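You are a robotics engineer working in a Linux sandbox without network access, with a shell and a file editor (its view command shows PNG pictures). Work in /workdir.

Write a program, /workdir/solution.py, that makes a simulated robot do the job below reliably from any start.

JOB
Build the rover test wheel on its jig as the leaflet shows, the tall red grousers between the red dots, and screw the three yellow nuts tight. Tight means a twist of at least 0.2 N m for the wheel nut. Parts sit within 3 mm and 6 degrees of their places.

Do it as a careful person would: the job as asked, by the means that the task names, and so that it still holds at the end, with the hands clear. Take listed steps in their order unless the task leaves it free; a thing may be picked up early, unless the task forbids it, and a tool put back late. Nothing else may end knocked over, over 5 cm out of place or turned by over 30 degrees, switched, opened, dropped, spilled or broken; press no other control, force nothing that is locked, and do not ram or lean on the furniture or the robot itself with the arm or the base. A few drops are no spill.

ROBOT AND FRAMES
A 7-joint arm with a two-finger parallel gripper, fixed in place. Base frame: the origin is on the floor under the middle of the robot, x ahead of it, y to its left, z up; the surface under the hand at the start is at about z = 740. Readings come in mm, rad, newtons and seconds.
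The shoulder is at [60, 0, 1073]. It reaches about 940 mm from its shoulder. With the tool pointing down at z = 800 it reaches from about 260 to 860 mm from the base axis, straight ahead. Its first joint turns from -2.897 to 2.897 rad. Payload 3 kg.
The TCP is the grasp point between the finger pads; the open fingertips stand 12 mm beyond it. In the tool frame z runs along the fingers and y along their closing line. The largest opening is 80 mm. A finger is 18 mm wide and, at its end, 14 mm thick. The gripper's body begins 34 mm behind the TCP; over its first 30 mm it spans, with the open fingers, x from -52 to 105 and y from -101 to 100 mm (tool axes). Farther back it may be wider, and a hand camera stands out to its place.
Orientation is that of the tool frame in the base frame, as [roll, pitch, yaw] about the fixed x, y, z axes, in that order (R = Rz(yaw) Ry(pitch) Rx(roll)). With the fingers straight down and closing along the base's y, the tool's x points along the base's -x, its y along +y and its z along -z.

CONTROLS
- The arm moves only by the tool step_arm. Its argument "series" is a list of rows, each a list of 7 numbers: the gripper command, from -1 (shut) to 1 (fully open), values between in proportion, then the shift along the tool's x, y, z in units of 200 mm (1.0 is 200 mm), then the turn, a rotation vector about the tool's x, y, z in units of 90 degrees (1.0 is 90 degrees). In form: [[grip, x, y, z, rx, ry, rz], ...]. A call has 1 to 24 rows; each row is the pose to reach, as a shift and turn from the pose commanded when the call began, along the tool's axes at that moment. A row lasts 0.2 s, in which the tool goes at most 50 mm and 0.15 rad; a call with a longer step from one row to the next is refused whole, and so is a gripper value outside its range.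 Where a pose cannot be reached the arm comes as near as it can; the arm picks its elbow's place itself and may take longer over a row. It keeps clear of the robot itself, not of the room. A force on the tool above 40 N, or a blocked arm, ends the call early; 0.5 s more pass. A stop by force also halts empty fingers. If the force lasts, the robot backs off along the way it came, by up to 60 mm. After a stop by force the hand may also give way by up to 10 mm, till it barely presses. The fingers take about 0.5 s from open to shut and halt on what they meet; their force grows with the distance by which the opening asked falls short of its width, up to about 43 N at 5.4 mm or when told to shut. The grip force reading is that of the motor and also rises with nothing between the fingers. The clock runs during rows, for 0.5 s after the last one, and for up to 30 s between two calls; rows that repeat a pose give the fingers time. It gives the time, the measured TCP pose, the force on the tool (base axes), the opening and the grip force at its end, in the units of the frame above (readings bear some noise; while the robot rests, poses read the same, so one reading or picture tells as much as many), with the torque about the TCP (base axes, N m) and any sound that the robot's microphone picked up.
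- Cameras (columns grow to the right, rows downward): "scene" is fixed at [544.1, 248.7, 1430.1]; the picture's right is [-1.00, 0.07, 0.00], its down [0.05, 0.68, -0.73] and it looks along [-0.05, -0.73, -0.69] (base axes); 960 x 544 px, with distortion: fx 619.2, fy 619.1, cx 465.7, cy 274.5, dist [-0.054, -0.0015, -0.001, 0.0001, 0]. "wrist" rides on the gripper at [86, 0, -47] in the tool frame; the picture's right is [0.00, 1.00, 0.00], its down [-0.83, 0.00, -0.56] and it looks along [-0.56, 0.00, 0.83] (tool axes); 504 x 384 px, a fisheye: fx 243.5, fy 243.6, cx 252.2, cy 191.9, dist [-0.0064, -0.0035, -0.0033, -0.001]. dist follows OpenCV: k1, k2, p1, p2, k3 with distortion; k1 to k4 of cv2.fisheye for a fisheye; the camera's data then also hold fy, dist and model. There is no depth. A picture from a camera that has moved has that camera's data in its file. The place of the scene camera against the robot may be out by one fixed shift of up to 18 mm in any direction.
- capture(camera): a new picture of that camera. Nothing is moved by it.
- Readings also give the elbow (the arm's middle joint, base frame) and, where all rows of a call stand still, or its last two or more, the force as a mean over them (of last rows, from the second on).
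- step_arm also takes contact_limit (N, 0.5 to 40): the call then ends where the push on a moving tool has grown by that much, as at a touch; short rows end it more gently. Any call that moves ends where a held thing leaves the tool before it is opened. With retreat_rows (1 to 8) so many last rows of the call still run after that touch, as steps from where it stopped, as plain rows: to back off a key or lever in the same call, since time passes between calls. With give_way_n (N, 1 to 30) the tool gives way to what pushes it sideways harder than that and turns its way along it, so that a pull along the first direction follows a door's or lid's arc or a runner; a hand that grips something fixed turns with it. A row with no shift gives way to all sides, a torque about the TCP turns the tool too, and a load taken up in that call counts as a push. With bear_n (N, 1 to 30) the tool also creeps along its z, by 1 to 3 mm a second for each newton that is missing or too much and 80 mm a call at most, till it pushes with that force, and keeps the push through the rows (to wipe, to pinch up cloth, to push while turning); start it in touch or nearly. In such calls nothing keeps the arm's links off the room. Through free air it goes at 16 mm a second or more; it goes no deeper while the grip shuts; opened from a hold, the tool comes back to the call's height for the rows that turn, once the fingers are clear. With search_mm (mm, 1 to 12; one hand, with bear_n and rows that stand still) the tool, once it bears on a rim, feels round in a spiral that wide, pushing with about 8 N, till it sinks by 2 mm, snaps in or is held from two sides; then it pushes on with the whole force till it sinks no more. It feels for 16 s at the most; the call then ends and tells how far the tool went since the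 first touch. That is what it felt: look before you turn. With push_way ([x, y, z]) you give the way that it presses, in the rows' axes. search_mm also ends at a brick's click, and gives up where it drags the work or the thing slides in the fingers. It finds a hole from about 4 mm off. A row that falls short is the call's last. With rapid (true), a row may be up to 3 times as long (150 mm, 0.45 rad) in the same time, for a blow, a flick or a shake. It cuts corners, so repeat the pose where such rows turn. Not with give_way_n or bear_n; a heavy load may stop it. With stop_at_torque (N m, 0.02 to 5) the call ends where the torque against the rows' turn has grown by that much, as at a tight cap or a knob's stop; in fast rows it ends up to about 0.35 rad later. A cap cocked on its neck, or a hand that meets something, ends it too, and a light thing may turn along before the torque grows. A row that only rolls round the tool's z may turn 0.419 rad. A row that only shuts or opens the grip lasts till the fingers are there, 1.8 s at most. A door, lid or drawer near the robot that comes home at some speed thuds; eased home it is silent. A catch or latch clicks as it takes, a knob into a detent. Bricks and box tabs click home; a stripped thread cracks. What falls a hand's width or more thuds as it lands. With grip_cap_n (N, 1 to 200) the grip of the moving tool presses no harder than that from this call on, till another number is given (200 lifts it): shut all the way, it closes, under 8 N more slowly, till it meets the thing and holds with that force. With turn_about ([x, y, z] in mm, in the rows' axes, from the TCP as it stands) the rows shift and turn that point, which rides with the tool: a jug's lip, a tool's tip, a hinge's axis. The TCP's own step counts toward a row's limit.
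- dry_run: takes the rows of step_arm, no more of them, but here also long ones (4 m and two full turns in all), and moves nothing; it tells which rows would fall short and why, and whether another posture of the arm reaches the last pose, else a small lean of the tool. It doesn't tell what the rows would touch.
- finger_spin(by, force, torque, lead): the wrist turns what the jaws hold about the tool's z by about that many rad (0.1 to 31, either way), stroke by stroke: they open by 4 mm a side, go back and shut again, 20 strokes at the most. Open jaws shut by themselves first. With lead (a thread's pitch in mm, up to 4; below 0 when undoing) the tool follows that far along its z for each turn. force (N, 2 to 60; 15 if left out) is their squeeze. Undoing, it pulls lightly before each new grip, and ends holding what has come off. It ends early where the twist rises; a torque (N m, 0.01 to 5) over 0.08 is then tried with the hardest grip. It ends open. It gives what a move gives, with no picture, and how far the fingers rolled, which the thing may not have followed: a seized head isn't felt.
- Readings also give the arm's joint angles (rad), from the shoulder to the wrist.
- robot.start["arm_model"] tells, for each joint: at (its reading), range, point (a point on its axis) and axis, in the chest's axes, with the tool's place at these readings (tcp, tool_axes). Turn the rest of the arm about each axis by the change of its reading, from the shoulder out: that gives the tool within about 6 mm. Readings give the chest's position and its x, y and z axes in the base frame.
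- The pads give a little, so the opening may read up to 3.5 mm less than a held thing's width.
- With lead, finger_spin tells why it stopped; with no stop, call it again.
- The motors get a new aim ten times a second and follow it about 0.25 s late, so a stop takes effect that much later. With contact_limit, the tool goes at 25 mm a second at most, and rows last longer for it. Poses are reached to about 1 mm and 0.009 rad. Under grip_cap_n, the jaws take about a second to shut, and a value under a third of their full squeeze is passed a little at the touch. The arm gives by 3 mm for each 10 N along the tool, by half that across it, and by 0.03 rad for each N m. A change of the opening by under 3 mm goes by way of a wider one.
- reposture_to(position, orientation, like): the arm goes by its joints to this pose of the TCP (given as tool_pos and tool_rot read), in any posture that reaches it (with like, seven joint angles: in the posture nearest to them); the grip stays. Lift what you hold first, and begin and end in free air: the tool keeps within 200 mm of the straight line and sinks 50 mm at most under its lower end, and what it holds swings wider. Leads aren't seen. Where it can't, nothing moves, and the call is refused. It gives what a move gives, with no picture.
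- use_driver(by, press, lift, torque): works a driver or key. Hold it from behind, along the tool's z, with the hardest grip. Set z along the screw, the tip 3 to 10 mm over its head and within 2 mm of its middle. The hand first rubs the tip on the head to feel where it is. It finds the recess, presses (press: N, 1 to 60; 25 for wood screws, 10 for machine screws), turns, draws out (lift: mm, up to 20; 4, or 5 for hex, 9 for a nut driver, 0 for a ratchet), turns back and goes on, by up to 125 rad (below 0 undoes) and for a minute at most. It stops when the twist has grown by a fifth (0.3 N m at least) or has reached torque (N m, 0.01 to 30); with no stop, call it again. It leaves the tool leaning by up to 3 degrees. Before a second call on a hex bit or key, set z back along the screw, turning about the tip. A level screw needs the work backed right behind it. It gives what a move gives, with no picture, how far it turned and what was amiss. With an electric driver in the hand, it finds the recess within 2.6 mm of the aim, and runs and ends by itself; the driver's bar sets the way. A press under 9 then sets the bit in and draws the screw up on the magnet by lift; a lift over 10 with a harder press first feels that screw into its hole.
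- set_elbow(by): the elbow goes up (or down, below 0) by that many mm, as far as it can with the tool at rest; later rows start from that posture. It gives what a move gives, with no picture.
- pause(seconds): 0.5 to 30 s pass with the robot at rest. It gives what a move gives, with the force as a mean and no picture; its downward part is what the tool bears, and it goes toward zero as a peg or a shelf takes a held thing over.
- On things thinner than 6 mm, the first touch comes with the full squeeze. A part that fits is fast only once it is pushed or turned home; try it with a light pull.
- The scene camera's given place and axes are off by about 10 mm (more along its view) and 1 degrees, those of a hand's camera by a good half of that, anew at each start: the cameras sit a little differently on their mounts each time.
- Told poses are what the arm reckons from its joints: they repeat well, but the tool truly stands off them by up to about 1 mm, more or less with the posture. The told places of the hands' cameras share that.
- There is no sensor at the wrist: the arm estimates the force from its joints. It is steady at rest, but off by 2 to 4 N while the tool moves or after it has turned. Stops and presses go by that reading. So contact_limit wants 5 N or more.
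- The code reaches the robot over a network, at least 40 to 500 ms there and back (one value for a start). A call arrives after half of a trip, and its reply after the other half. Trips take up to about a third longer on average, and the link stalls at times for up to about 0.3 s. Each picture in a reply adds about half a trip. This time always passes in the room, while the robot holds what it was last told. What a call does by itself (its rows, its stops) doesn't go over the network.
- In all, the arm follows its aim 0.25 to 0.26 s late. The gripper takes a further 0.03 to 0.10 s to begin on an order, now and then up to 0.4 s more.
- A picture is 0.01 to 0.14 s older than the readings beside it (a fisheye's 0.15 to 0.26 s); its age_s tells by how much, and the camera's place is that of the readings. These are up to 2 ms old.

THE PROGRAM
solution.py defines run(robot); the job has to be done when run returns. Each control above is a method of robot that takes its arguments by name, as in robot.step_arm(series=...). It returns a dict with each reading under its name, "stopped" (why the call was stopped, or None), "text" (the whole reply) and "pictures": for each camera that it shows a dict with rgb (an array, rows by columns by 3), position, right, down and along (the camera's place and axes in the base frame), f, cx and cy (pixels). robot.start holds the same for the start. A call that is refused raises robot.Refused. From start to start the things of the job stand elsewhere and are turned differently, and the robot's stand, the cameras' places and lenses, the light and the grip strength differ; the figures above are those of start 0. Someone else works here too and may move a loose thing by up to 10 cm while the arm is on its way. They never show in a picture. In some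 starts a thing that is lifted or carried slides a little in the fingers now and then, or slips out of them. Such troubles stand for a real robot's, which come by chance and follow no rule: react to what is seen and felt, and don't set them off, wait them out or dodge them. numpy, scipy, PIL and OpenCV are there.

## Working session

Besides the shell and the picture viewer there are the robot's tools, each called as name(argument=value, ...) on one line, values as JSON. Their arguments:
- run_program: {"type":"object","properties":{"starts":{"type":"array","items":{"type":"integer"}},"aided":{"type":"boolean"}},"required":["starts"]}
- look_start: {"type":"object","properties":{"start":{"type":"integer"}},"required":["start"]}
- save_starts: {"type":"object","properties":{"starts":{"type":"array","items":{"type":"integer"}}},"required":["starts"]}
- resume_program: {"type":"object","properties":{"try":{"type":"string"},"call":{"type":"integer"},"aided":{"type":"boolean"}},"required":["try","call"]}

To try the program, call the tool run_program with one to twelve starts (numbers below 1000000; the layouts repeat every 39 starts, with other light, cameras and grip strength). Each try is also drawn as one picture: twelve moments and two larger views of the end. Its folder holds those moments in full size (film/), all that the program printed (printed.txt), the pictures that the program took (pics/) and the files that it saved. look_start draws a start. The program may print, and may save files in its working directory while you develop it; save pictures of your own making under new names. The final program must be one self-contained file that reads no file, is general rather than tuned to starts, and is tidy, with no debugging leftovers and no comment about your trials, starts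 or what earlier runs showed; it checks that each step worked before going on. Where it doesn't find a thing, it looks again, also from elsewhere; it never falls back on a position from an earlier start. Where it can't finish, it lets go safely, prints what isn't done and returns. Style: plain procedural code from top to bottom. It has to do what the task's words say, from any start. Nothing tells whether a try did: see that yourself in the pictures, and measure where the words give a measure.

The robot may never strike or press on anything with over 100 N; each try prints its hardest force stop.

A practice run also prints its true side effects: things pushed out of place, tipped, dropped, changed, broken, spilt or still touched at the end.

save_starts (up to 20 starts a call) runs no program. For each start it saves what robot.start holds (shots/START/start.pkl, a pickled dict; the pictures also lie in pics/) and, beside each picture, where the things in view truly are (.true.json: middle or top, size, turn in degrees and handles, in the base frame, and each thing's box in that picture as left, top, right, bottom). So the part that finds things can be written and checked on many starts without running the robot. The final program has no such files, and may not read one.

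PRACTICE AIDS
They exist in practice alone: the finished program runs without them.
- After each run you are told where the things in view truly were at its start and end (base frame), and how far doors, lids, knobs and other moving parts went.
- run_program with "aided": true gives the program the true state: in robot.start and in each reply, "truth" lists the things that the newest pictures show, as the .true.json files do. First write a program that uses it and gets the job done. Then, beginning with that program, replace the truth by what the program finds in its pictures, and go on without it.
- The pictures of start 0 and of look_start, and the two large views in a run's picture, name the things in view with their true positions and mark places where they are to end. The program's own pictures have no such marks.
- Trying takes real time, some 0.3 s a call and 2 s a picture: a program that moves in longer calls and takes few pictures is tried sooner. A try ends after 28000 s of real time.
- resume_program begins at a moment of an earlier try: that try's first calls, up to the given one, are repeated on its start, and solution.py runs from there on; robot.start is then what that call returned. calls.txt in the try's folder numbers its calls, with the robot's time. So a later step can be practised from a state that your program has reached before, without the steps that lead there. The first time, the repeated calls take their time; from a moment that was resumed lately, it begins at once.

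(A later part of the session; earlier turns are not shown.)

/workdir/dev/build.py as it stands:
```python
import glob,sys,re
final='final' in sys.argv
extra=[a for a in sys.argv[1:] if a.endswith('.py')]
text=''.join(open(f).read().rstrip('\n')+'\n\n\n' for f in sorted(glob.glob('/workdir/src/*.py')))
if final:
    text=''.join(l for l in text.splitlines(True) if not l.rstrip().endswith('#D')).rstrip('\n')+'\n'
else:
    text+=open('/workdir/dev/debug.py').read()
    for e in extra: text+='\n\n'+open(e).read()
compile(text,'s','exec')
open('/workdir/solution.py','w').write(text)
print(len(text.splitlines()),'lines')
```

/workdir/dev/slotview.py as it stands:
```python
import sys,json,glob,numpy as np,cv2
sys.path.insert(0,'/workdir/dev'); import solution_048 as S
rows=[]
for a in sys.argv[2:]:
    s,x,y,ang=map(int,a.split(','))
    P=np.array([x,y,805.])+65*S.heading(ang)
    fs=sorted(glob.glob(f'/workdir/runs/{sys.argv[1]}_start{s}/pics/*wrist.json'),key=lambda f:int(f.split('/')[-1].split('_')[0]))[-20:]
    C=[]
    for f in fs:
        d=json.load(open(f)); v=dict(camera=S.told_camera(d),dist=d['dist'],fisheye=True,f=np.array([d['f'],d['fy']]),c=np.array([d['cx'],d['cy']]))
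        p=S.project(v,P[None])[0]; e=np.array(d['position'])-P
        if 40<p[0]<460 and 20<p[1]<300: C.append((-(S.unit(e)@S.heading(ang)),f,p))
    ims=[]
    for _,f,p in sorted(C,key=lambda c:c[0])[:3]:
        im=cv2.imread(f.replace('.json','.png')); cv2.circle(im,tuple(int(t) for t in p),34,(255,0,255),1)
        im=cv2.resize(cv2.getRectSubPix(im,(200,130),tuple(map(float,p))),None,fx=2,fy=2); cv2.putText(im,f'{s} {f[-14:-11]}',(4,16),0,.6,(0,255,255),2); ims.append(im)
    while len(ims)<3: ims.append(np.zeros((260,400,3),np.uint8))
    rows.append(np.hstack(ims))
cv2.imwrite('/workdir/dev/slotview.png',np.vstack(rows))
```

run_program(starts=[52001,52002,52003,52004,52005,52006,52007,52008,52009,52010,52011,52012])

```text
start 52001: the program ran to its end; ended at 1612 s after 706 calls; force stops 1, the hardest at 40 N; side effects: none; picture: runs/049_start52001/film.png
truly, at the start (base frame, mm): hub flange middle [58.0, 559.0, 752.0], turned 120.0 degrees; slotted rim middle [-96.0, 606.0, 765.0], turned -5.0 degrees; tall grouser middle [269.0, 560.0, 768.0], turned 83.0 degrees; low grouser middle [217.0, 560.0, 768.0], turned 83.0 degrees; low grouser middle [320.0, 548.0, 768.0], turned 83.0 degrees; tall grouser middle [329.0, 620.0, 768.0], turned 83.0 degrees; low grouser middle [225.0, 627.0, 768.0], turned 83.0 degrees; low grouser middle [277.0, 621.0, 768.0], turned 83.0 degrees; tall grouser middle [234.0, 699.0, 768.0], turned 83.0 degrees; low grouser middle [285.0, 687.0, 768.0], turned 83.0 degrees; low grouser middle [336.0, 681.0, 768.0], turned 83.0 degrees; keeper disc middle [-74.0, 783.0, 748.0], turned -164.0 degrees; wheel nut middle [210.0, 476.0, 759.0], turned -144.0 degrees; wheel nut middle [267.0, 472.0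, 759.0], turned 140.0 degrees; wheel nut middle [315.0, 477.0, 759.0], turned 173.0 degrees; parts board middle [273.0, 588.0, 748.0], turned -7.0 degrees
truly, at the end (base frame, mm): slotted rim middle [85.0, 687.0, 803.0], turned -1.0 degrees; tall grouser middle [27.0, 655.0, 805.0], turned -151.0 degrees; low grouser middle [64.0, 630.0, 805.0], turned -111.0 degrees; low grouser middle [106.0, 629.0, 805.0], turned -71.0 degrees; tall grouser middle [143.0, 653.0, 805.0], turned -31.0 degrees; low grouser middle [47.0, 735.0, 805.0], turned 130.0 degrees; low grouser middle [126.0, 734.0, 805.0], turned 50.0 degrees; tall grouser middle [86.0, 755.0, 805.0], turned 89.0 degrees; low grouser middle [146.0, 697.0, 805.0], turned 10.0 degrees; low grouser middle [24.0, 699.0, 805.0], turned 170.0 degrees; keeper disc middle [86.0, 687.0, 836.0], turned -120.0 degrees; wheel nut middle [113.0, 671.0, 845.0], turned 28.0 degrees; wheel nut middle [85.0, 719.0, 845.0], turned 41.0 degrees; wheel nut middle [57.0, 671.0, 845.0], turned 105.0 degrees; wheel leaflet middle [86.0, 997.0, 873.0], turned 0.0 degrees; parts board middle [275.0, 593.0, 748.0], turned -8.0 degrees
A low grouser has slipped out of the fingers.
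The wheel is built and its three nuts are tight.

start 52002: the program ran to its end; ended at 932 s after 486 calls; force stops 0; side effects: none; picture: runs/049_start52002/film.png
truly, at the start (base frame, mm): hub flange middle [512.0, 659.0, 752.0], turned -158.0 degrees; slotted rim middle [372.0, 397.0, 765.0], turned -24.0 degrees; tall grouser middle [693.0, 325.0, 768.0], turned 40.0 degrees; low grouser middle [655.0, 362.0, 768.0], turned 40.0 degrees; low grouser middle [722.0, 282.0, 768.0], turned 40.0 degrees; tall grouser middle [778.0, 329.0, 768.0], turned 40.0 degrees; low grouser middle [707.0, 405.0, 768.0], turned 40.0 degrees; low grouser middle [740.0, 365.0, 768.0], turned 40.0 degrees; tall grouser middle [762.0, 451.0, 768.0], turned 40.0 degrees; low grouser middle [791.0, 408.0, 768.0], turned 40.0 degrees; low grouser middle [825.0, 368.0, 768.0], turned 40.0 degrees; keeper disc middle [427.0, 776.0, 748.0], turned -33.0 degrees; wheel nut middle [599.0, 319.0, 759.0], turned 130.0 degrees; wheel nut middle [650.0, 282.0, 759.0], turned -180.0 degrees; wheel nut middle [670.0, 234.0, 759.0], turned 130.0 degrees; sample tin middle [747.0, 175.0, 757.0], turned -38.0 degrees
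truly, at the end (base frame, mm): slotted rim middle [546.0, 496.0, 803.0], turned -45.0 degrees; tall grouser middle [593.0, 543.0, 805.0], turned 45.0 degrees; low grouser middle [551.0, 557.0, 805.0], turned 85.0 degrees; low grouser middle [596.0, 460.0, 805.0], turned -36.0 degrees; tall grouser middle [564.0, 431.0, 805.0], turned -75.0 degrees; low grouser middle [607.0, 501.0, 805.0], turned 5.0 degrees; low grouser middle [511.0, 546.0, 805.0], turned 125.0 degrees; tall grouser middle [481.0, 513.0, 805.0], turned 165.0 degrees; low grouser middle [490.0, 469.0, 805.0], turned -154.0 degrees; low grouser middle [520.0, 439.0, 805.0], turned -115.0 degrees; keeper disc middle [547.0, 497.0, 836.0], turned 75.0 degrees; wheel nut middle [569.0, 519.0, 845.0], turned -111.0 degrees; wheel nut middle [554.0, 465.0, 845.0], turned -101.0 degrees; wheel nut middle [515.0, 505.0, 845.0], turned 29.0 degrees; wheel leaflet middle [768.0, 697.0, 873.0], turned -45.0 degrees; parts board middle [715.0, 344.0, 748.0], turned -50.0 degrees
The wheel is built and its three nuts are tight.

start 52003: the program ran to its end; ended at 991 s after 520 calls; force stops 0; side effects: none; picture: runs/049_start52003/film.png
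truly, at the start (base frame, mm): hub flange middle [506.0, 663.0, 752.0], turned -58.0 degrees; slotted rim middle [198.0, 539.0, 765.0], turned -85.0 degrees; tall grouser middle [505.0, 450.0, 768.0], turned 42.0 degrees; low grouser middle [466.0, 484.0, 768.0], turned 42.0 degrees; low grouser middle [536.0, 408.0, 768.0], turned 42.0 degrees; tall grouser middle [590.0, 457.0, 768.0], turned 42.0 degrees; low grouser middle [515.0, 529.0, 768.0], turned 42.0 degrees; low grouser middle [550.0, 491.0, 768.0], turned 42.0 degrees; tall grouser middle [569.0, 578.0, 768.0], turned 42.0 degrees; low grouser middle [600.0, 536.0, 768.0], turned 42.0 degrees; low grouser middle [635.0, 498.0, 768.0], turned 42.0 degrees; keeper disc middle [257.0, 742.0, 748.0], turned 176.0 degrees; wheel nut middle [412.0, 439.0, 759.0], turned 132.0 degrees; wheel nut middle [449.0, 398.0, 759.0], turned 132.0 degrees; wheel nut middle [474.0, 350.0, 759.0], turned 52.0 degrees
truly, at the end (base frame, mm): slotted rim middle [370.0, 603.0, 803.0], turned 75.0 degrees; tall grouser middle [305.0, 620.0, 805.0], turned 165.0 degrees; low grouser middle [335.0, 654.0, 805.0], turned 124.0 degrees; low grouser middle [420.0, 568.0, 805.0], turned -35.0 degrees; tall grouser middle [387.0, 538.0, 805.0], turned -75.0 degrees; low grouser middle [431.0, 609.0, 805.0], turned 5.0 degrees; low grouser middle [375.0, 665.0, 805.0], turned 85.0 degrees; tall grouser middle [418.0, 650.0, 805.0], turned 45.0 degrees; low grouser middle [343.0, 548.0, 805.0], turned -115.0 degrees; low grouser middle [314.0, 577.0, 805.0], turned -155.0 degrees; keeper disc middle [369.0, 602.0, 836.0], turned -45.0 degrees; wheel nut middle [377.0, 572.0, 845.0], turned -59.0 degrees; wheel nut middle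 [392.0, 625.0, 845.0], turned -12.0 degrees; wheel nut middle [338.0, 611.0, 845.0], turned 73.0 degrees; wheel leaflet middle [593.0, 812.0, 873.0], turned -46.0 degrees; parts board middle [527.0, 468.0, 748.0], turned -48.0 degrees
A low grouser has slipped out of the fingers.
The wheel is built and its three nuts are tight.

start 52004: the program ran to its end; ended at 928 s after 465 calls; force stops 0; side effects: none; picture: runs/049_start52004/film.png
truly, at the start (base frame, mm): hub flange middle [744.0, 352.0, 752.0], turned 84.0 degrees; slotted rim middle [467.0, 323.0, 765.0], turned -33.0 degrees; tall grouser middle [613.0, 98.0, 768.0], turned -5.0 degrees; low grouser middle [612.0, 151.0, 768.0], turned -5.0 degrees; low grouser middle [602.0, 47.0, 768.0], turned -5.0 degrees; tall grouser middle [675.0, 40.0, 768.0], turned -5.0 degrees; low grouser middle [679.0, 144.0, 768.0], turned -5.0 degrees; low grouser middle [674.0, 93.0, 768.0], turned -5.0 degrees; tall grouser middle [751.0, 137.0, 768.0], turned -5.0 degrees; low grouser middle [741.0, 86.0, 768.0], turned -5.0 degrees; low grouser middle [736.0, 34.0, 768.0], turned -5.0 degrees; keeper disc middle [595.0, 510.0, 748.0], turned 179.0 degrees; wheel nut middle [560.0, 174.0, 759.0], turned 25.0 degrees; wheel nut middle [556.0, 100.0, 759.0], turned -17.0 degrees; wheel nut middle [532.0, 51.0, 759.0], turned 85.0 degrees
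truly, at the end (base frame, mm): slotted rim middle [638.0, 315.0, 803.0], turned -90.0 degrees; tall grouser middle [604.0, 373.0, 805.0], turned 120.0 degrees; low grouser middle [648.0, 376.0, 805.0], turned 79.0 degrees; low grouser middle [580.0, 336.0, 805.0], turned 161.0 degrees; tall grouser middle [605.0, 257.0, 805.0], turned -120.0 degrees; low grouser middle [686.0, 276.0, 805.0], turned -39.0 degrees; low grouser middle [685.0, 355.0, 805.0], turned 41.0 degrees; tall grouser middle [705.0, 316.0, 805.0], turned 0.0 degrees; low grouser middle [580.0, 294.0, 805.0], turned -160.0 degrees; low grouser middle [649.0, 255.0, 805.0], turned -79.0 degrees; keeper disc middle [637.0, 316.0, 836.0], turned -90.0 degrees; wheel nut middle [621.0, 343.0, 845.0], turned 134.0 degrees; wheel nut middle [669.0, 315.0, 845.0], turned -165.0 degrees; wheel nut middle [621.0, 287.0, 845.0], turned 160.0 degrees; wheel leaflet middle [934.0, 317.0, 873.0], turned -88.0 degrees; parts board middle [641.0, 96.0, 748.0], turned -95.0 degrees
The wheel is built and its three nuts are tight.

start 52005: the program ran to its end; ended at 885 s after 493 calls; force stops 0; side effects: none; picture: runs/049_start52005/film.png
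truly, at the start (base frame, mm): hub flange middle [331.0, 406.0, 752.0], turned 37.0 degrees; slotted rim middle [122.0, 467.0, 765.0], turned -155.0 degrees; tall grouser middle [553.0, 358.0, 768.0], turned 63.0 degrees; low grouser middle [504.0, 377.0, 768.0], turned 63.0 degrees; low grouser middle [596.0, 329.0, 768.0], turned 63.0 degrees; tall grouser middle [630.0, 393.0, 768.0], turned 63.0 degrees; low grouser middle [535.0, 436.0, 768.0], turned 63.0 degrees; low grouser middle [581.0, 412.0, 768.0], turned 63.0 degrees; tall grouser middle [568.0, 501.0, 768.0], turned 63.0 degrees; low grouser middle [612.0, 472.0, 768.0], turned 63.0 degrees; low grouser middle [658.0, 448.0, 768.0], turned 63.0 degrees; keeper disc middle [393.0, 818.0, 748.0], turned 145.0 degrees; wheel nut middle [464.0, 328.0, 759.0], turned -84.0 degrees; wheel nut middle [509.0, 298.0, 759.0], turned -95.0 degrees; wheel nut middle [580.0, 250.0, 759.0], turned 11.0 degrees
truly, at the end (base frame, mm): slotted rim middle [440.0, 532.0, 803.0], turned 75.0 degrees; tall grouser middle [375.0, 550.0, 805.0], turned 165.0 degrees; low grouser middle [415.0, 477.0, 805.0], turned -115.0 degrees; tall grouser middle [488.0, 580.0, 805.0], turned 45.0 degrees; low grouser middle [502.0, 537.0, 805.0], turned 1.0 degrees; low grouser middle [491.0, 498.0, 805.0], turned -35.0 degrees; tall grouser middle [458.0, 467.0, 805.0], turned -75.0 degrees; low grouser middle [385.0, 506.0, 805.0], turned -155.0 degrees; low grouser middle [405.0, 583.0, 805.0], turned 126.0 degrees; keeper disc middle [440.0, 532.0, 836.0], turned 75.0 degrees; wheel nut middle [462.0, 554.0, 845.0], turned -61.0 degrees; wheel nut middle [448.0, 501.0, 845.0], turned 78.0 degrees; wheel nut middle [409.0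, 540.0, 845.0], turned -88.0 degrees; wheel leaflet middle [678.0, 680.0, 873.0], turned -49.0 degrees; parts board middle [566.0, 383.0, 748.0], turned -27.0 degrees
The wheel is built and its three nuts are tight.

start 52006: the program ran to its end; ended at 896 s after 479 calls; force stops 0; side effects: none; picture: runs/049_start52006/film.png
truly, at the start (base frame, mm): hub flange middle [773.0, 129.0, 752.0], turned 76.0 degrees; slotted rim middle [483.0, 87.0, 765.0], turned 156.0 degrees; tall grouser middle [633.0, -122.0, 768.0], turned -6.0 degrees; low grouser middle [632.0, -70.0, 768.0], turned -6.0 degrees; low grouser middle [622.0, -173.0, 768.0], turned -6.0 degrees; tall grouser middle [694.0, -180.0, 768.0], turned -6.0 degrees; low grouser middle [699.0, -76.0, 768.0], turned -6.0 degrees; low grouser middle [694.0, -128.0, 768.0], turned -6.0 degrees; tall grouser middle [771.0, -84.0, 768.0], turned -6.0 degrees; low grouser middle [760.0, -135.0, 768.0], turned -6.0 degrees; low grouser middle [755.0, -187.0, 768.0], turned -6.0 degrees; keeper disc middle [696.0, 264.0, 748.0], turned 9.0 degrees; wheel nut middle [545.0, -67.0, 759.0], turned 5.0 degrees; wheel nut middle [548.0, -123.0, 759.0], turned 11.0 degrees; wheel nut middle [551.0, -169.0, 759.0], turned 84.0 degrees
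truly, at the end (base frame, mm): slotted rim middle [637.0, 65.0, 803.0], turned 151.0 degrees; tall grouser middle [704.0, 66.0, 805.0], turned 1.0 degrees; low grouser middle [649.0, 4.0, 805.0], turned -75.0 degrees; low grouser middle [684.0, 105.0, 805.0], turned 41.0 degrees; tall grouser middle [605.0, 6.0, 805.0], turned -119.0 degrees; low grouser middle [579.0, 85.0, 805.0], turned 161.0 degrees; low grouser middle [647.0, 126.0, 805.0], turned 81.0 degrees; tall grouser middle [602.0, 123.0, 805.0], turned 121.0 degrees; low grouser middle [685.0, 26.0, 805.0], turned -39.0 degrees; low grouser middle [580.0, 43.0, 805.0], turned -159.0 degrees; keeper disc middle [637.0, 65.0, 836.0], turned -90.0 degrees; wheel nut middle [669.0, 65.0, 845.0], turned -77.0 degrees; wheel nut middle [621.0, 93.0, 845.0], turned -3.0 degrees; wheel nut middle [621.0, 38.0, 845.0], turned 91.0 degrees; wheel leaflet middle [945.0, 98.0, 873.0], turned -88.0 degrees; parts board middle [661.0, -125.0, 748.0], turned -96.0 degrees
The wheel is built and its three nuts are tight.

start 52007: the program ran to its end; ended at 1045 s after 496 calls; force stops 0; side effects: none; picture: runs/049_start52007/film.png
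truly, at the start (base frame, mm): hub flange middle [769.0, 234.0, 752.0], turned 4.0 degrees; slotted rim middle [450.0, 353.0, 765.0], turned 96.0 degrees; tall grouser middle [543.0, 87.0, 768.0], turned 1.0 degrees; low grouser middle [536.0, 139.0, 768.0], turned 1.0 degrees; low grouser middle [538.0, 35.0, 768.0], turned 1.0 degrees; tall grouser middle [611.0, 36.0, 768.0], turned 1.0 degrees; low grouser middle [603.0, 140.0, 768.0], turned 1.0 degrees; low grouser middle [604.0, 88.0, 768.0], turned 1.0 degrees; tall grouser middle [676.0, 142.0, 768.0], turned 1.0 degrees; low grouser middle [671.0, 89.0, 768.0], turned 1.0 degrees; low grouser middle [672.0, 37.0, 768.0], turned 1.0 degrees; keeper disc middle [722.0, 517.0, 748.0], turned -112.0 degrees; wheel nut middle [465.0, 141.0, 759.0], turned 91.0 degrees; wheel nut middle [466.0, 86.0, 759.0], turned 91.0 degrees; wheel nut middle [483.0, 16.0, 759.0], turned 56.0 degrees
truly, at the end (base frame, mm): slotted rim middle [638.0, 316.0, 803.0], turned 30.0 degrees; tall grouser middle [705.0, 317.0, 805.0], turned 0.0 degrees; low grouser middle [648.0, 376.0, 805.0], turned 81.0 degrees; low grouser middle [649.0, 256.0, 805.0], turned -79.0 degrees; tall grouser middle [605.0, 257.0, 805.0], turned -120.0 degrees; low grouser middle [579.0, 336.0, 805.0], turned 160.0 degrees; low grouser middle [685.0, 277.0, 805.0], turned -40.0 degrees; tall grouser middle [603.0, 374.0, 805.0], turned 120.0 degrees; low grouser middle [684.0, 355.0, 805.0], turned 41.0 degrees; low grouser middle [580.0, 294.0, 805.0], turned -159.0 degrees; keeper disc middle [637.0, 315.0, 836.0], turned -90.0 degrees; wheel nut middle [669.0, 315.0, 845.0], turned 67.0 degrees; wheel nut middle [621.0, 343.0, 845.0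], turned 61.0 degrees; wheel nut middle [621.0, 288.0, 845.0], turned -116.0 degrees; wheel leaflet middle [946.0, 280.0, 873.0], turned -92.0 degrees; parts board middle [571.0, 87.0, 748.0], turned -89.0 degrees
The wheel is built and its three nuts are tight.

start 52008: the program ran to its end; ended at 866 s after 469 calls; force stops 0; side effects: none; picture: runs/049_start52008/film.png
truly, at the start (base frame, mm): hub flange middle [493.0, -613.0, 752.0], turned -115.0 degrees; slotted rim middle [266.0, -323.0, 765.0], turned 94.0 degrees; tall grouser middle [279.0, -640.0, 768.0], turned -38.0 degrees; low grouser middle [307.0, -595.0, 768.0], turned -38.0 degrees; low grouser middle [243.0, -677.0, 768.0], turned -38.0 degrees; tall grouser middle [301.0, -722.0, 768.0], turned -38.0 degrees; low grouser middle [360.0, -636.0, 768.0], turned -38.0 degrees; low grouser middle [328.0, -677.0, 768.0], turned -38.0 degrees; tall grouser middle [417.0, -680.0, 768.0], turned -38.0 degrees; low grouser middle [381.0, -718.0, 768.0], turned -38.0 degrees; low grouser middle [349.0, -759.0, 768.0], turned -38.0 degrees; keeper disc middle [530.0, -388.0, 748.0], turned -82.0 degrees; wheel nut middle [263.0, -555.0, 759.0], turned -67.0 degrees; wheel nut middle [219.0, -593.0, 759.0], turned 52.0 degrees; wheel nut middle [193.0, -627.0, 759.0], turned -112.0 degrees; sample tin middle [69.0, -712.0, 757.0], turned -128.0 degrees
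truly, at the end (base frame, mm): slotted rim middle [391.0, -511.0, 803.0], turned 105.0 degrees; tall grouser middle [439.0, -558.0, 805.0], turned -45.0 degrees; low grouser middle [356.0, -562.0, 805.0], turned -124.0 degrees; low grouser middle [453.0, -515.0, 805.0], turned -5.0 degrees; tall grouser middle [326.0, -529.0, 805.0], turned -165.0 degrees; low grouser middle [335.0, -485.0, 805.0], turned 155.0 degrees; low grouser middle [365.0, -455.0, 805.0], turned 115.0 degrees; tall grouser middle [408.0, -446.0, 805.0], turned 75.0 degrees; low grouser middle [441.0, -475.0, 805.0], turned 35.0 degrees; low grouser middle [397.0, -572.0, 805.0], turned -85.0 degrees; keeper disc middle [391.0, -511.0, 836.0], turned 105.0 degrees; wheel nut middle [413.0, -533.0, 845.0], turned 132.0 degrees; wheel nut middle [399.0, -480.0, 845.0], turned -77.0 degrees; wheel nut middle [359.0, -519.0, 845.0], turned 88.0 degrees; wheel leaflet middle [604.0, -724.0, 873.0], turned -135.0 degrees; parts board middle [302.0, -657.0, 748.0], turned -127.0 degrees
The wheel is built and its three nuts are tight.

start 52009: the program ran to its end; ended at 1013 s after 490 calls; force stops 0; side effects: none; picture: runs/049_start52009/film.png
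truly, at the start (base frame, mm): hub flange middle [519.0, 640.0, 752.0], turned -141.0 degrees; slotted rim middle [285.0, 491.0, 765.0], turned 33.0 degrees; tall grouser middle [557.0, 303.0, 768.0], turned 36.0 degrees; low grouser middle [522.0, 342.0, 768.0], turned 36.0 degrees; low grouser middle [583.0, 258.0, 768.0], turned 36.0 degrees; tall grouser middle [641.0, 300.0, 768.0], turned 36.0 degrees; low grouser middle [576.0, 381.0, 768.0], turned 36.0 degrees; low grouser middle [606.0, 339.0, 768.0], turned 36.0 degrees; tall grouser middle [634.0, 424.0, 768.0], turned 36.0 degrees; low grouser middle [661.0, 379.0, 768.0], turned 36.0 degrees; low grouser middle [691.0, 337.0, 768.0], turned 36.0 degrees; keeper disc middle [362.0, 703.0, 748.0], turned 10.0 degrees; wheel nut middle [463.0, 303.0, 759.0], turned 126.0 degrees; wheel nut middle [495.0, 258.0, 759.0], turned 126.0 degrees; wheel nut middle [537.0, 215.0, 759.0], turned -130.0 degrees; sample tin middle [677.0, 175.0, 757.0], turned -38.0 degrees
truly, at the end (base frame, mm): slotted rim middle [475.0, 496.0, 803.0], turned -45.0 degrees; tall grouser middle [522.0, 544.0, 805.0], turned 45.0 degrees; low grouser middle [536.0, 502.0, 805.0], turned 4.0 degrees; low grouser middle [449.0, 440.0, 805.0], turned -114.0 degrees; tall grouser middle [493.0, 431.0, 805.0], turned -75.0 degrees; tall grouser middle [410.0, 513.0, 805.0], turned 165.0 degrees; low grouser middle [419.0, 469.0, 805.0], turned -154.0 degrees; low grouser middle [526.0, 461.0, 805.0], turned -34.0 degrees; keeper disc middle [475.0, 497.0, 836.0], turned -45.0 degrees; wheel nut middle [483.0, 465.0, 845.0], turned -62.0 degrees; wheel nut middle [498.0, 519.0, 845.0], turned -114.0 degrees; wheel nut middle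 [444.0, 505.0, 845.0], turned 9.0 degrees; wheel leaflet middle [689.0, 710.0, 873.0], turned -45.0 degrees; parts board middle [580.0, 320.0, 748.0], turned -54.0 degrees
The wheel is built and its three nuts are tight.

start 52010: the program ran to its end; ended at 1203 s after 486 calls; force stops 0; side effects: none; picture: runs/049_start52010/film.png
truly, at the start (base frame, mm): hub flange middle [187.0, 754.0, 752.0], turned -55.0 degrees; slotted rim middle [101.0, 446.0, 765.0], turned 87.0 degrees; tall grouser middle [368.0, 555.0, 768.0], turned 97.0 degrees; low grouser middle [317.0, 543.0, 768.0], turned 97.0 degrees; low grouser middle [420.0, 555.0, 768.0], turned 97.0 degrees; tall grouser middle [412.0, 627.0, 768.0], turned 97.0 degrees; low grouser middle [309.0, 610.0, 768.0], turned 97.0 degrees; low grouser middle [361.0, 616.0, 768.0], turned 97.0 degrees; tall grouser middle [301.0, 682.0, 768.0], turned 97.0 degrees; low grouser middle [353.0, 682.0, 768.0], turned 97.0 degrees; low grouser middle [405.0, 688.0, 768.0], turned 97.0 degrees; keeper disc middle [-12.0, 644.0, 748.0], turned 123.0 degrees; wheel nut middle [336.0, 476.0, 759.0], turned -98.0 degrees; wheel nut middle [377.0, 479.0, 759.0], turned -173.0 degrees; wheel nut middle [431.0, 485.0, 759.0], turned -173.0 degrees; parts board middle [364.0, 583.0, 748.0], turned 7.0 degrees
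truly, at the end (base frame, mm): slotted rim middle [185.0, 638.0, 803.0], turned 0.0 degrees; tall grouser middle [127.0, 604.0, 805.0], turned -150.0 degrees; low grouser middle [125.0, 649.0, 805.0], turned 170.0 degrees; low grouser middle [225.0, 685.0, 805.0], turned 50.0 degrees; tall grouser middle [186.0, 705.0, 805.0], turned 90.0 degrees; low grouser middle [206.0, 580.0, 805.0], turned -71.0 degrees; low grouser middle [247.0, 649.0, 805.0], turned 10.0 degrees; tall grouser middle [244.0, 604.0, 805.0], turned -30.0 degrees; low grouser middle [146.0, 685.0, 805.0], turned 131.0 degrees; low grouser middle [165.0, 580.0, 805.0], turned -110.0 degrees; keeper disc middle [184.0, 638.0, 836.0], turned -119.0 degrees; wheel nut middle [185.0, 669.0, 845.0], turned 102.0 degrees; wheel nut middle [157.0, 621.0, 845.0], turned 25.0 degrees; wheel nut middle [213.0, 621.0, 845.0], turned -41.0 degrees; wheel leaflet middle [190.0, 929.0, 873.0], turned 0.0 degrees; parts board middle [364.0, 583.0, 748.0], turned 7.0 degrees
The wheel is built and its three nuts are tight.

start 52011: the program ran to its end; ended at 1025 s after 564 calls; force stops 0; side effects: none; picture: runs/049_start52011/film.png
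truly, at the start (base frame, mm): hub flange middle [873.0, 97.0, 752.0], turned -59.0 degrees; slotted rim middle [513.0, 144.0, 765.0], turned 142.0 degrees; tall grouser middle [642.0, -97.0, 768.0], turned 1.0 degrees; low grouser middle [636.0, -45.0, 768.0], turned 1.0 degrees; low grouser middle [638.0, -149.0, 768.0], turned 1.0 degrees; tall grouser middle [710.0, -148.0, 768.0], turned 1.0 degrees; low grouser middle [703.0, -44.0, 768.0], turned 1.0 degrees; low grouser middle [704.0, -96.0, 768.0], turned 1.0 degrees; tall grouser middle [776.0, -43.0, 768.0], turned 1.0 degrees; low grouser middle [771.0, -96.0, 768.0], turned 1.0 degrees; low grouser middle [771.0, -148.0, 768.0], turned 1.0 degrees; keeper disc middle [804.0, 330.0, 748.0], turned 3.0 degrees; wheel nut middle [553.0, -27.0, 759.0], turned 163.0 degrees; wheel nut middle [549.0, -106.0, 759.0], turned 156.0 degrees; wheel nut middle [567.0, -153.0, 759.0], turned 91.0 degrees; parts board middle [671.0, -97.0, 748.0], turned -89.0 degrees
truly, at the end (base frame, mm): slotted rim middle [737.0, 65.0, 803.0], turned 149.0 degrees; tall grouser middle [804.0, 64.0, 805.0], turned -1.0 degrees; low grouser middle [680.0, 87.0, 805.0], turned 159.0 degrees; low grouser middle [748.0, 126.0, 805.0], turned 80.0 degrees; tall grouser middle [704.0, 124.0, 805.0], turned 119.0 degrees; low grouser middle [747.0, 4.0, 805.0], turned -80.0 degrees; low grouser middle [679.0, 44.0, 805.0], turned -160.0 degrees; tall grouser middle [703.0, 7.0, 805.0], turned -121.0 degrees; low grouser middle [784.0, 24.0, 805.0], turned -41.0 degrees; low grouser middle [785.0, 103.0, 805.0], turned 39.0 degrees; keeper disc middle [736.0, 65.0, 836.0], turned -90.0 degrees; wheel nut middle [769.0, 65.0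, 845.0], turned -176.0 degrees; wheel nut middle [721.0, 93.0, 845.0], turned -125.0 degrees; wheel nut middle [721.0, 37.0, 845.0], turned 136.0 degrees; parts board middle [671.0, -97.0, 748.0], turned -89.0 degrees; wheel leaflet middle [1047.0, -4.0, 873.0], turned -90.0 degrees
A slotted rim has slipped out of the fingers.
A wheel nut has slipped out of the fingers.
A wheel nut has slipped out of the fingers.
The wheel is built and its three nuts are tight.

start 52012: the program ran to its end; ended at 1023 s after 493 calls; force stops 0; side effects: none; picture: runs/049_start52012/film.png
truly, at the start (base frame, mm): hub flange middle [515.0, 643.0, 752.0], turned -88.0 degrees; slotted rim middle [209.0, 603.0, 765.0], turned 88.0 degrees; tall grouser middle [527.0, 313.0, 768.0], turned 44.0 degrees; low grouser middle [487.0, 346.0, 768.0], turned 44.0 degrees; low grouser middle [559.0, 272.0, 768.0], turned 44.0 degrees; tall grouser middle [611.0, 322.0, 768.0], turned 44.0 degrees; low grouser middle [535.0, 393.0, 768.0], turned 44.0 degrees; low grouser middle [571.0, 356.0, 768.0], turned 44.0 degrees; tall grouser middle [587.0, 444.0, 768.0], turned 44.0 degrees; low grouser middle [619.0, 402.0, 768.0], turned 44.0 degrees; low grouser middle [656.0, 365.0, 768.0], turned 44.0 degrees; keeper disc middle [310.0, 754.0, 748.0], turned 119.0 degrees; wheel nut middle [423.0, 315.0, 759.0], turned 151.0 degrees; wheel nut middle [462.0, 248.0, 759.0], turned 117.0 degrees; wheel nut middle [511.0, 220.0, 759.0], turned 134.0 degrees
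truly, at the end (base frame, mm): slotted rim middle [440.0, 532.0, 803.0], turned -165.0 degrees; tall grouser middle [375.0, 549.0, 805.0], turned 165.0 degrees; low grouser middle [501.0, 538.0, 805.0], turned 5.0 degrees; low grouser middle [415.0, 476.0, 805.0], turned -114.0 degrees; tall grouser middle [458.0, 468.0, 805.0], turned -75.0 degrees; low grouser middle [446.0, 594.0, 805.0], turned 83.0 degrees; low grouser middle [385.0, 506.0, 805.0], turned -154.0 degrees; tall grouser middle [487.0, 580.0, 805.0], turned 45.0 degrees; low grouser middle [491.0, 498.0, 805.0], turned -35.0 degrees; low grouser middle [404.0, 582.0, 805.0], turned 126.0 degrees; keeper disc middle [440.0, 531.0, 836.0], turned 75.0 degrees; wheel nut middle [462.0, 554.0, 845.0], turned 152.0 degrees; wheel nut middle [409.0, 540.0, 845.0], turned 76.0 degrees; wheel nut middle [448.0, 501.0, 845.0], turned 17.0 degrees; wheel leaflet middle [670.0, 737.0, 873.0], turned -46.0 degrees; parts board middle [548.0, 333.0, 748.0], turned -46.0 degrees
The wheel is built and its three nuts are tight.
```

```bash
cd /workdir; python3 dev/slotview.py 049 52005,440,532,85 52009,475,496,85 52009,475,496,125; python3 - <<'E'
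import json,glob,numpy as np,cv2
im=cv2.imread('dev/slotview.png'); cv2.imwrite('dev/slotview.png',cv2.resize(im,None,fx=.6,fy=.6,interpolation=cv2.INTER_AREA))
fs=sorted(glob.glob('runs/049_start52001/pics/*wrist.json'),key=lambda f:int(f.split('/')[-1].split('_')[0]))
calls=[l.split() for l in open('runs/049_start52001/calls.txt')]
caps=[c for c in calls if c[3]=='capture']
print(len(fs),len(caps))
print(' | '.join(f"{i} c{c[0]} {np.round(json.load(open(f))['position']).astype(int).tolist()}" for i,(f,c) in enumerate(zip(fs[1:],caps)) if 25<i<115))
E
cat dev/B.sh
```

```text
118 117
26 c124 [72, 692, 918] | 27 c128 [138, 633, 912] | 28 c131 [139, 633, 866] | 29 c140 [182, 538, 964] | 30 c143 [295, 583, 964] | 31 c146 [260, 700, 964] | 32 c149 [266, 716, 889] | 33 c152 [309, 654, 889] | 34 c155 [251, 606, 889] | 35 c166 [-58, 484, 823] | 36 c172 [-63, 526, 962] | 37 c175 [-5, 419, 963] | 38 c178 [106, 470, 964] | 39 c181 [57, 462, 882] | 40 c184 [-14, 435, 882] | 41 c187 [-47, 503, 882] | 42 c192 [27, 413, 875] | 43 c195 [28, 414, 828] | 44 c201 [-41, 467, 825] | 45 c208 [-43, 467, 875] | 46 c211 [-40, 466, 828] | 47 c217 [30, 487, 825] | 48 c224 [31, 486, 876] | 49 c227 [33, 485, 830] | 50 c233 [4, 590, 825] | 51 c240 [3, 592, 876] | 52 c243 [6, 592, 829] | 53 c249 [-56, 612, 824] | 54 c256 [-56, 612, 876] | 55 c259 [-54, 612, 828] | 56 c267 [-154, 612, 964] | 57 c271 [-44, 470, 964] | 58 c274 [-164, 490, 964] | 59 c277 [-136, 511, 883] | 60 c280 [-62, 498, 883] | 61 c284 [-131, 586, 883] | 62 c292 [-94, 546, 927] | 63 c295 [-95, 548, 881] | 64 c301 [-28, 568, 789] | 65 c311 [211, 484, 910] | 66 c314 [209, 489, 861] | 67 c321 [87, 698, 930] | 68 c331 [85, 695, 918] | 69 c334 [133, 611, 959] | 70 c337 [45, 573, 959] | 71 c340 [-1, 658, 959] | 72 c344 [278, 612, 910] |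 73 c347 [280, 614, 862] | 74 c353 [70, 683, 930] | 75 c362 [71, 682, 916] | 76 c366 [266, 543, 909] | 77 c369 [268, 547, 861] | 78 c375 [77, 675, 931] | 79 c384 [77, 677, 917] | 80 c388 [329, 606, 909] | 81 c391 [329, 606, 862] | 82 c398 [100, 682, 930] | 83 c407 [100, 684, 915] | 84 c411 [-135, 510, 901] | 85 c414 [-137, 510, 854] | 86 c420 [94, 676, 931] | 87 c427 [95, 675, 919] | 88 c431 [315, 472, 909] | 89 c434 [312, 473, 862] | 90 c441 [80, 700, 928] | 91 c448 [80, 700, 918] | 92 c453 [-49, 693, 873] | 93 c456 [-49, 695, 826] | 94 c462 [163, 642, 919] | 95 c469 [163, 642, 936] | 96 c473 [286, 432, 895] | 97 c476 [290, 436, 847] | 98 c481 [285, 440, 894] | 99 c484 [284, 440, 847] | 100 c491 [26, 668, 933] | 101 c498 [23, 669, 959] | 102 c542 [192, 641, 957] | 103 c552 [178, 722, 957] | 104 c558 [350, 491, 894] | 105 c561 [350, 498, 848] | 106 c568 [147, 658, 932] | 107 c575 [146, 654, 959] | 108 c617 [156, 669, 957] | 109 c621 [390, 434, 895] | 110 c624 [389, 437, 848] | 111 c631 [119, 608, 932] | 112 c638 [121, 606, 959] | 113 c681 [133, 628, 957] | 114 c688 [128, 584, 956]
#!/bin/bash
for d in /workdir/runs/$1_*; do s=$(basename $d); echo "== $s $(tail -1 $d/log.txt | cut -d']' -f1)"; python3 /workdir/dev/S.py $s | grep -vE "^[0-9]+ nut\[[^]]*\] t0 P -?[0-9] \[[^]]*\] (sank )?seat0...\/[4-6].. ok$|^[0-9]+ - ok$|^[0-9]+ [a-z]+\[[^]]*\] t0 P -?[0-9] \[[^]]*\] sank ok$" | cut -c1-${2:-300}; done
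```

View /workdir/dev/slotview.png

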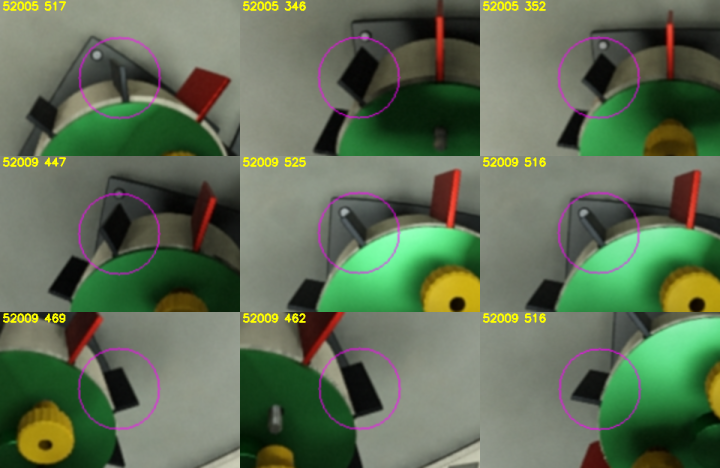

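```bash
cd /workdir && python3 dev/build.py; cat dev/L.sh; cat dev/mkres.py
```

```text
1747 lines
#!/bin/bash
# L.sh run from to
awk -v a=$2 -v b=$3 '{n=substr($1,2)+0; if(n>=a&&n<=b)print}' /workdir/runs/$1/log.txt | sed -E 's/^\[([0-9]+) [0-9.]+ [0-9]+\]/\1/; s/ q \[[^]]*\]//; s/  */ /g; s/stopped in row ([0-9]+): the force on the tool changed by as much as was asked[^{]*/TOUCH r\1 /; s/, / /g' | cut -c1-${4:-200}
# mkres.py run n body -> dev/x_res.py
import sys,pickle,base64,zlib
run,n=sys.argv[1],int(sys.argv[2])
with open(f'/workdir/runs/{run}/views.pkl','rb') as f:
    while True:
        d=pickle.load(f)
        if d['n']>=n: break
d.pop('truth'); print('dump',d.pop('n'))
open('/workdir/dev/x_res.py','w').write('import pickle,base64,zlib\ndef run(robot):\n    state.update(pickle.loads(zlib.decompress(base64.b64decode(%r))),robot=robot)\n    record(robot.start)\n'%base64.b64encode(zlib.compress(pickle.dumps(d)))+''.join('    '+l+'\n' for l in sys.stdin.read().splitlines()))
```

run_program(starts=[52001], aided=true)

```text
start 52001: the program ran to its end; ended at 1179 s after 526 calls; force stops 0; side effects: none; picture: runs/050_start52001/film.png
truly, at the start (base frame, mm): hub flange middle [58.0, 559.0, 752.0], turned 120.0 degrees; slotted rim middle [-96.0, 606.0, 765.0], turned -5.0 degrees; tall grouser middle [269.0, 560.0, 768.0], turned 83.0 degrees; low grouser middle [217.0, 560.0, 768.0], turned 83.0 degrees; low grouser middle [320.0, 548.0, 768.0], turned 83.0 degrees; tall grouser middle [329.0, 620.0, 768.0], turned 83.0 degrees; low grouser middle [225.0, 627.0, 768.0], turned 83.0 degrees; low grouser middle [277.0, 621.0, 768.0], turned 83.0 degrees; tall grouser middle [234.0, 699.0, 768.0], turned 83.0 degrees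; low grouser middle [285.0, 687.0, 768.0], turned 83.0 degrees; low grouser middle [336.0, 681.0, 768.0], turned 83.0 degrees; keeper disc middle [-74.0, 783.0, 748.0], turned -164.0 degrees; wheel nut middle [210.0, 476.0, 759.0], turned -144.0 degrees; wheel nut middle [267.0, 472.0, 759.0], turned 140.0 degrees; wheel nut middle [315.0, 477.0, 759.0], turned 173.0 degrees; parts board middle [273.0, 588.0, 748.0], turned -7.0 degrees
truly, at the end (base frame, mm): slotted rim middle [85.0, 688.0, 803.0], turned 0.0 degrees; tall grouser middle [27.0, 655.0, 805.0], turned -150.0 degrees; low grouser middle [46.0, 735.0, 805.0], turned 130.0 degrees; low grouser middle [106.0, 630.0, 805.0], turned -71.0 degrees; tall grouser middle [143.0, 654.0, 805.0], turned -30.0 degrees; low grouser middle [64.0, 630.0, 805.0], turned -111.0 degrees; low grouser middle [125.0, 735.0, 805.0], turned 49.0 degrees; tall grouser middle [86.0, 755.0, 805.0], turned 90.0 degrees; low grouser middle [25.0, 699.0, 805.0], turned 170.0 degrees; low grouser middle [146.0, 698.0, 805.0], turned 9.0 degrees; keeper disc middle [85.0, 686.0, 836.0], turned -120.0 degrees; wheel nut middle [85.0, 719.0, 845.0], turned 61.0 degrees; wheel nut middle [57.0, 671.0, 845.0], turned 58.0 degrees; wheel nut middle [113.0, 671.0, 845.0], turned 104.0 degrees; wheel leaflet middle [86.0, 997.0, 873.0], turned 0.0 degrees; parts board middle [273.0, 588.0, 748.0], turned -7.0 degrees
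A wheel nut is no longer where it was seen.
The wheel is built and its three nuts are tight.
```

```bash
cd /workdir && dev/B.sh 050 260 2>/dev/null | grep -vE "^plain"; grep -n -i "force" runs/050_start52001/log.txt | grep -v "sank" | cut -c1-260 | head
```

```text
== 050_start52001 [493 1178.5 1576
114 low[226 626 767] t0 P 5 [26 38 -0 -130 565] conf0.39/0.35 ok
246 nut[211 475 758] t0 P -0 [25 38 0 30 421] T:whee[241 557 757] t68 conf0.27/0.00 LOST leads0.54 close[242 557 756] t70 p69 q0.54
271 nut[242 557 756] t70 P- P 10 [25 38 -10 124 554] hold 0.48 *0.72[0 -0 4 -1] 0.72 0.72 0.72
286 nut[86 486 752] t0 P -0 [25 38 0 45 412] T:whee[86 486 753] t0 seat0.23/6.1 ok
101:[55 115.0 117]     . [40.4, 712.7, 869.9] F [-1.4, -2.8, -0.5] op 16.9 22.6 q [ 1.1  0.9  0.6  1.5 -0.6  1.  -2.3] stopped in row 6: the force on the tool changed by as much as was asked; the commanded pose now lies on the row's line, as far along as the t
592:[417 876.3 1101]     . [114.0, 670.7, 868.4] F [-0.8, -0.1, 0.3] op 24.6 22.7 q [ 1.   0.7  0.5  1.7 -0.4  0.9 -0.6] stopped in row 4: the force on the tool changed by as much as was asked; the commanded pose now lies on the row's line, as far along as the
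```

```bash
cd /workdir && sed -n '131,172p' runs/049_start52001/calls.txt | awk '{printf "%s:%s:%s ",$1,$2,substr($4,1,4)}'; echo;  sed -n '255,312p' runs/049_start52001/calls.txt | awk '{printf "%s:%s:%s ",$1,$2,substr($4,1,4)}'; python3 - <<'E'
import glob,numpy as np,cv2
fs=sorted(glob.glob('runs/049_start52001/pics/*wrist.png'),key=lambda f:int(f.split('/')[-1].split('_')[0]))[1:]
ims=[]
for i in (32,33,35,39,43,44,46,47,49,50,52,53,55,59,63,64):
    im=cv2.imread(fs[i])[70:330,100:400].copy(); cv2.putText(im,str(i),(4,18),0,.7,(0,255,255),2); ims.append(im)
cv2.imwrite('dev/m52001.png',np.vstack([np.hstack(ims[k:k+4]) for k in range(0,16,4)]))
E
```

```text
131:230.2:capt 132:233.1:step 133:234.2:step 134:234.5:dry_ 135:236.7:step 136:237.8:step 137:239.3:step 138:242.8:step 139:243.8:step 140:244.1:capt 141:249.1:step 142:250.0:step 143:250.2:capt 144:255.2:step 145:256.1:step 146:256.3:capt 147:273.0:step 148:273.9:step 149:274.1:capt 150:279.1:step 151:280.0:step 152:280.2:capt 153:285.2:step 154:286.1:step 155:286.4:capt 156:297.6:dry_ 157:302.6:step 158:307.7:step 159:309.6:step 160:310.9:step 161:315.0:step 162:315.3:dry_ 163:320.6:step 164:322.7:step 165:323.7:step 166:323.9:capt 167:328.9:step 168:330.2:step 169:331.7:step 170:335.6:step 171:336.4:step 172:336.7:capt 
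255:511.7:step 256:511.9:capt 257:515.2:step 258:516.1:step 259:516.3:capt 260:520.6:step 261:521.6:step 262:522.7:step 263:524.2:step 264:529.5:step 265:530.4:step 266:531.3:step 267:531.5:capt 268:536.9:step 269:538.8:step 270:539.7:step 271:540.0:capt 272:545.0:step 273:546.0:step 274:546.3:capt 275:563.1:step 276:564.0:step 277:564.3:capt 278:569.3:step 279:570.2:step 280:570.4:capt 281:575.9:step 282:577.9:step 283:578.8:step 284:579.0:capt 285:591.0:step 286:593.4:repo 287:595.6:dry_ 288:596.4:dry_ 289:602.5:step 290:605.0:step 291:606.0:step 292:606.2:capt 293:609.4:step 294:610.3:step 295:610.5:capt 296:615.1:step 297:616.2:step 298:616.5:dry_ 299:621.5:step 300:622.6:step 301:622.8:capt 302:627.2:step 303:628.7:step 304:630.2:step 305:634.0:step 306:635.5:repo 307:635.8:dry_ 308:641.2:step 309:642.1:step 310:643.0:step 311:643.2:capt 312:646.5:step 
```

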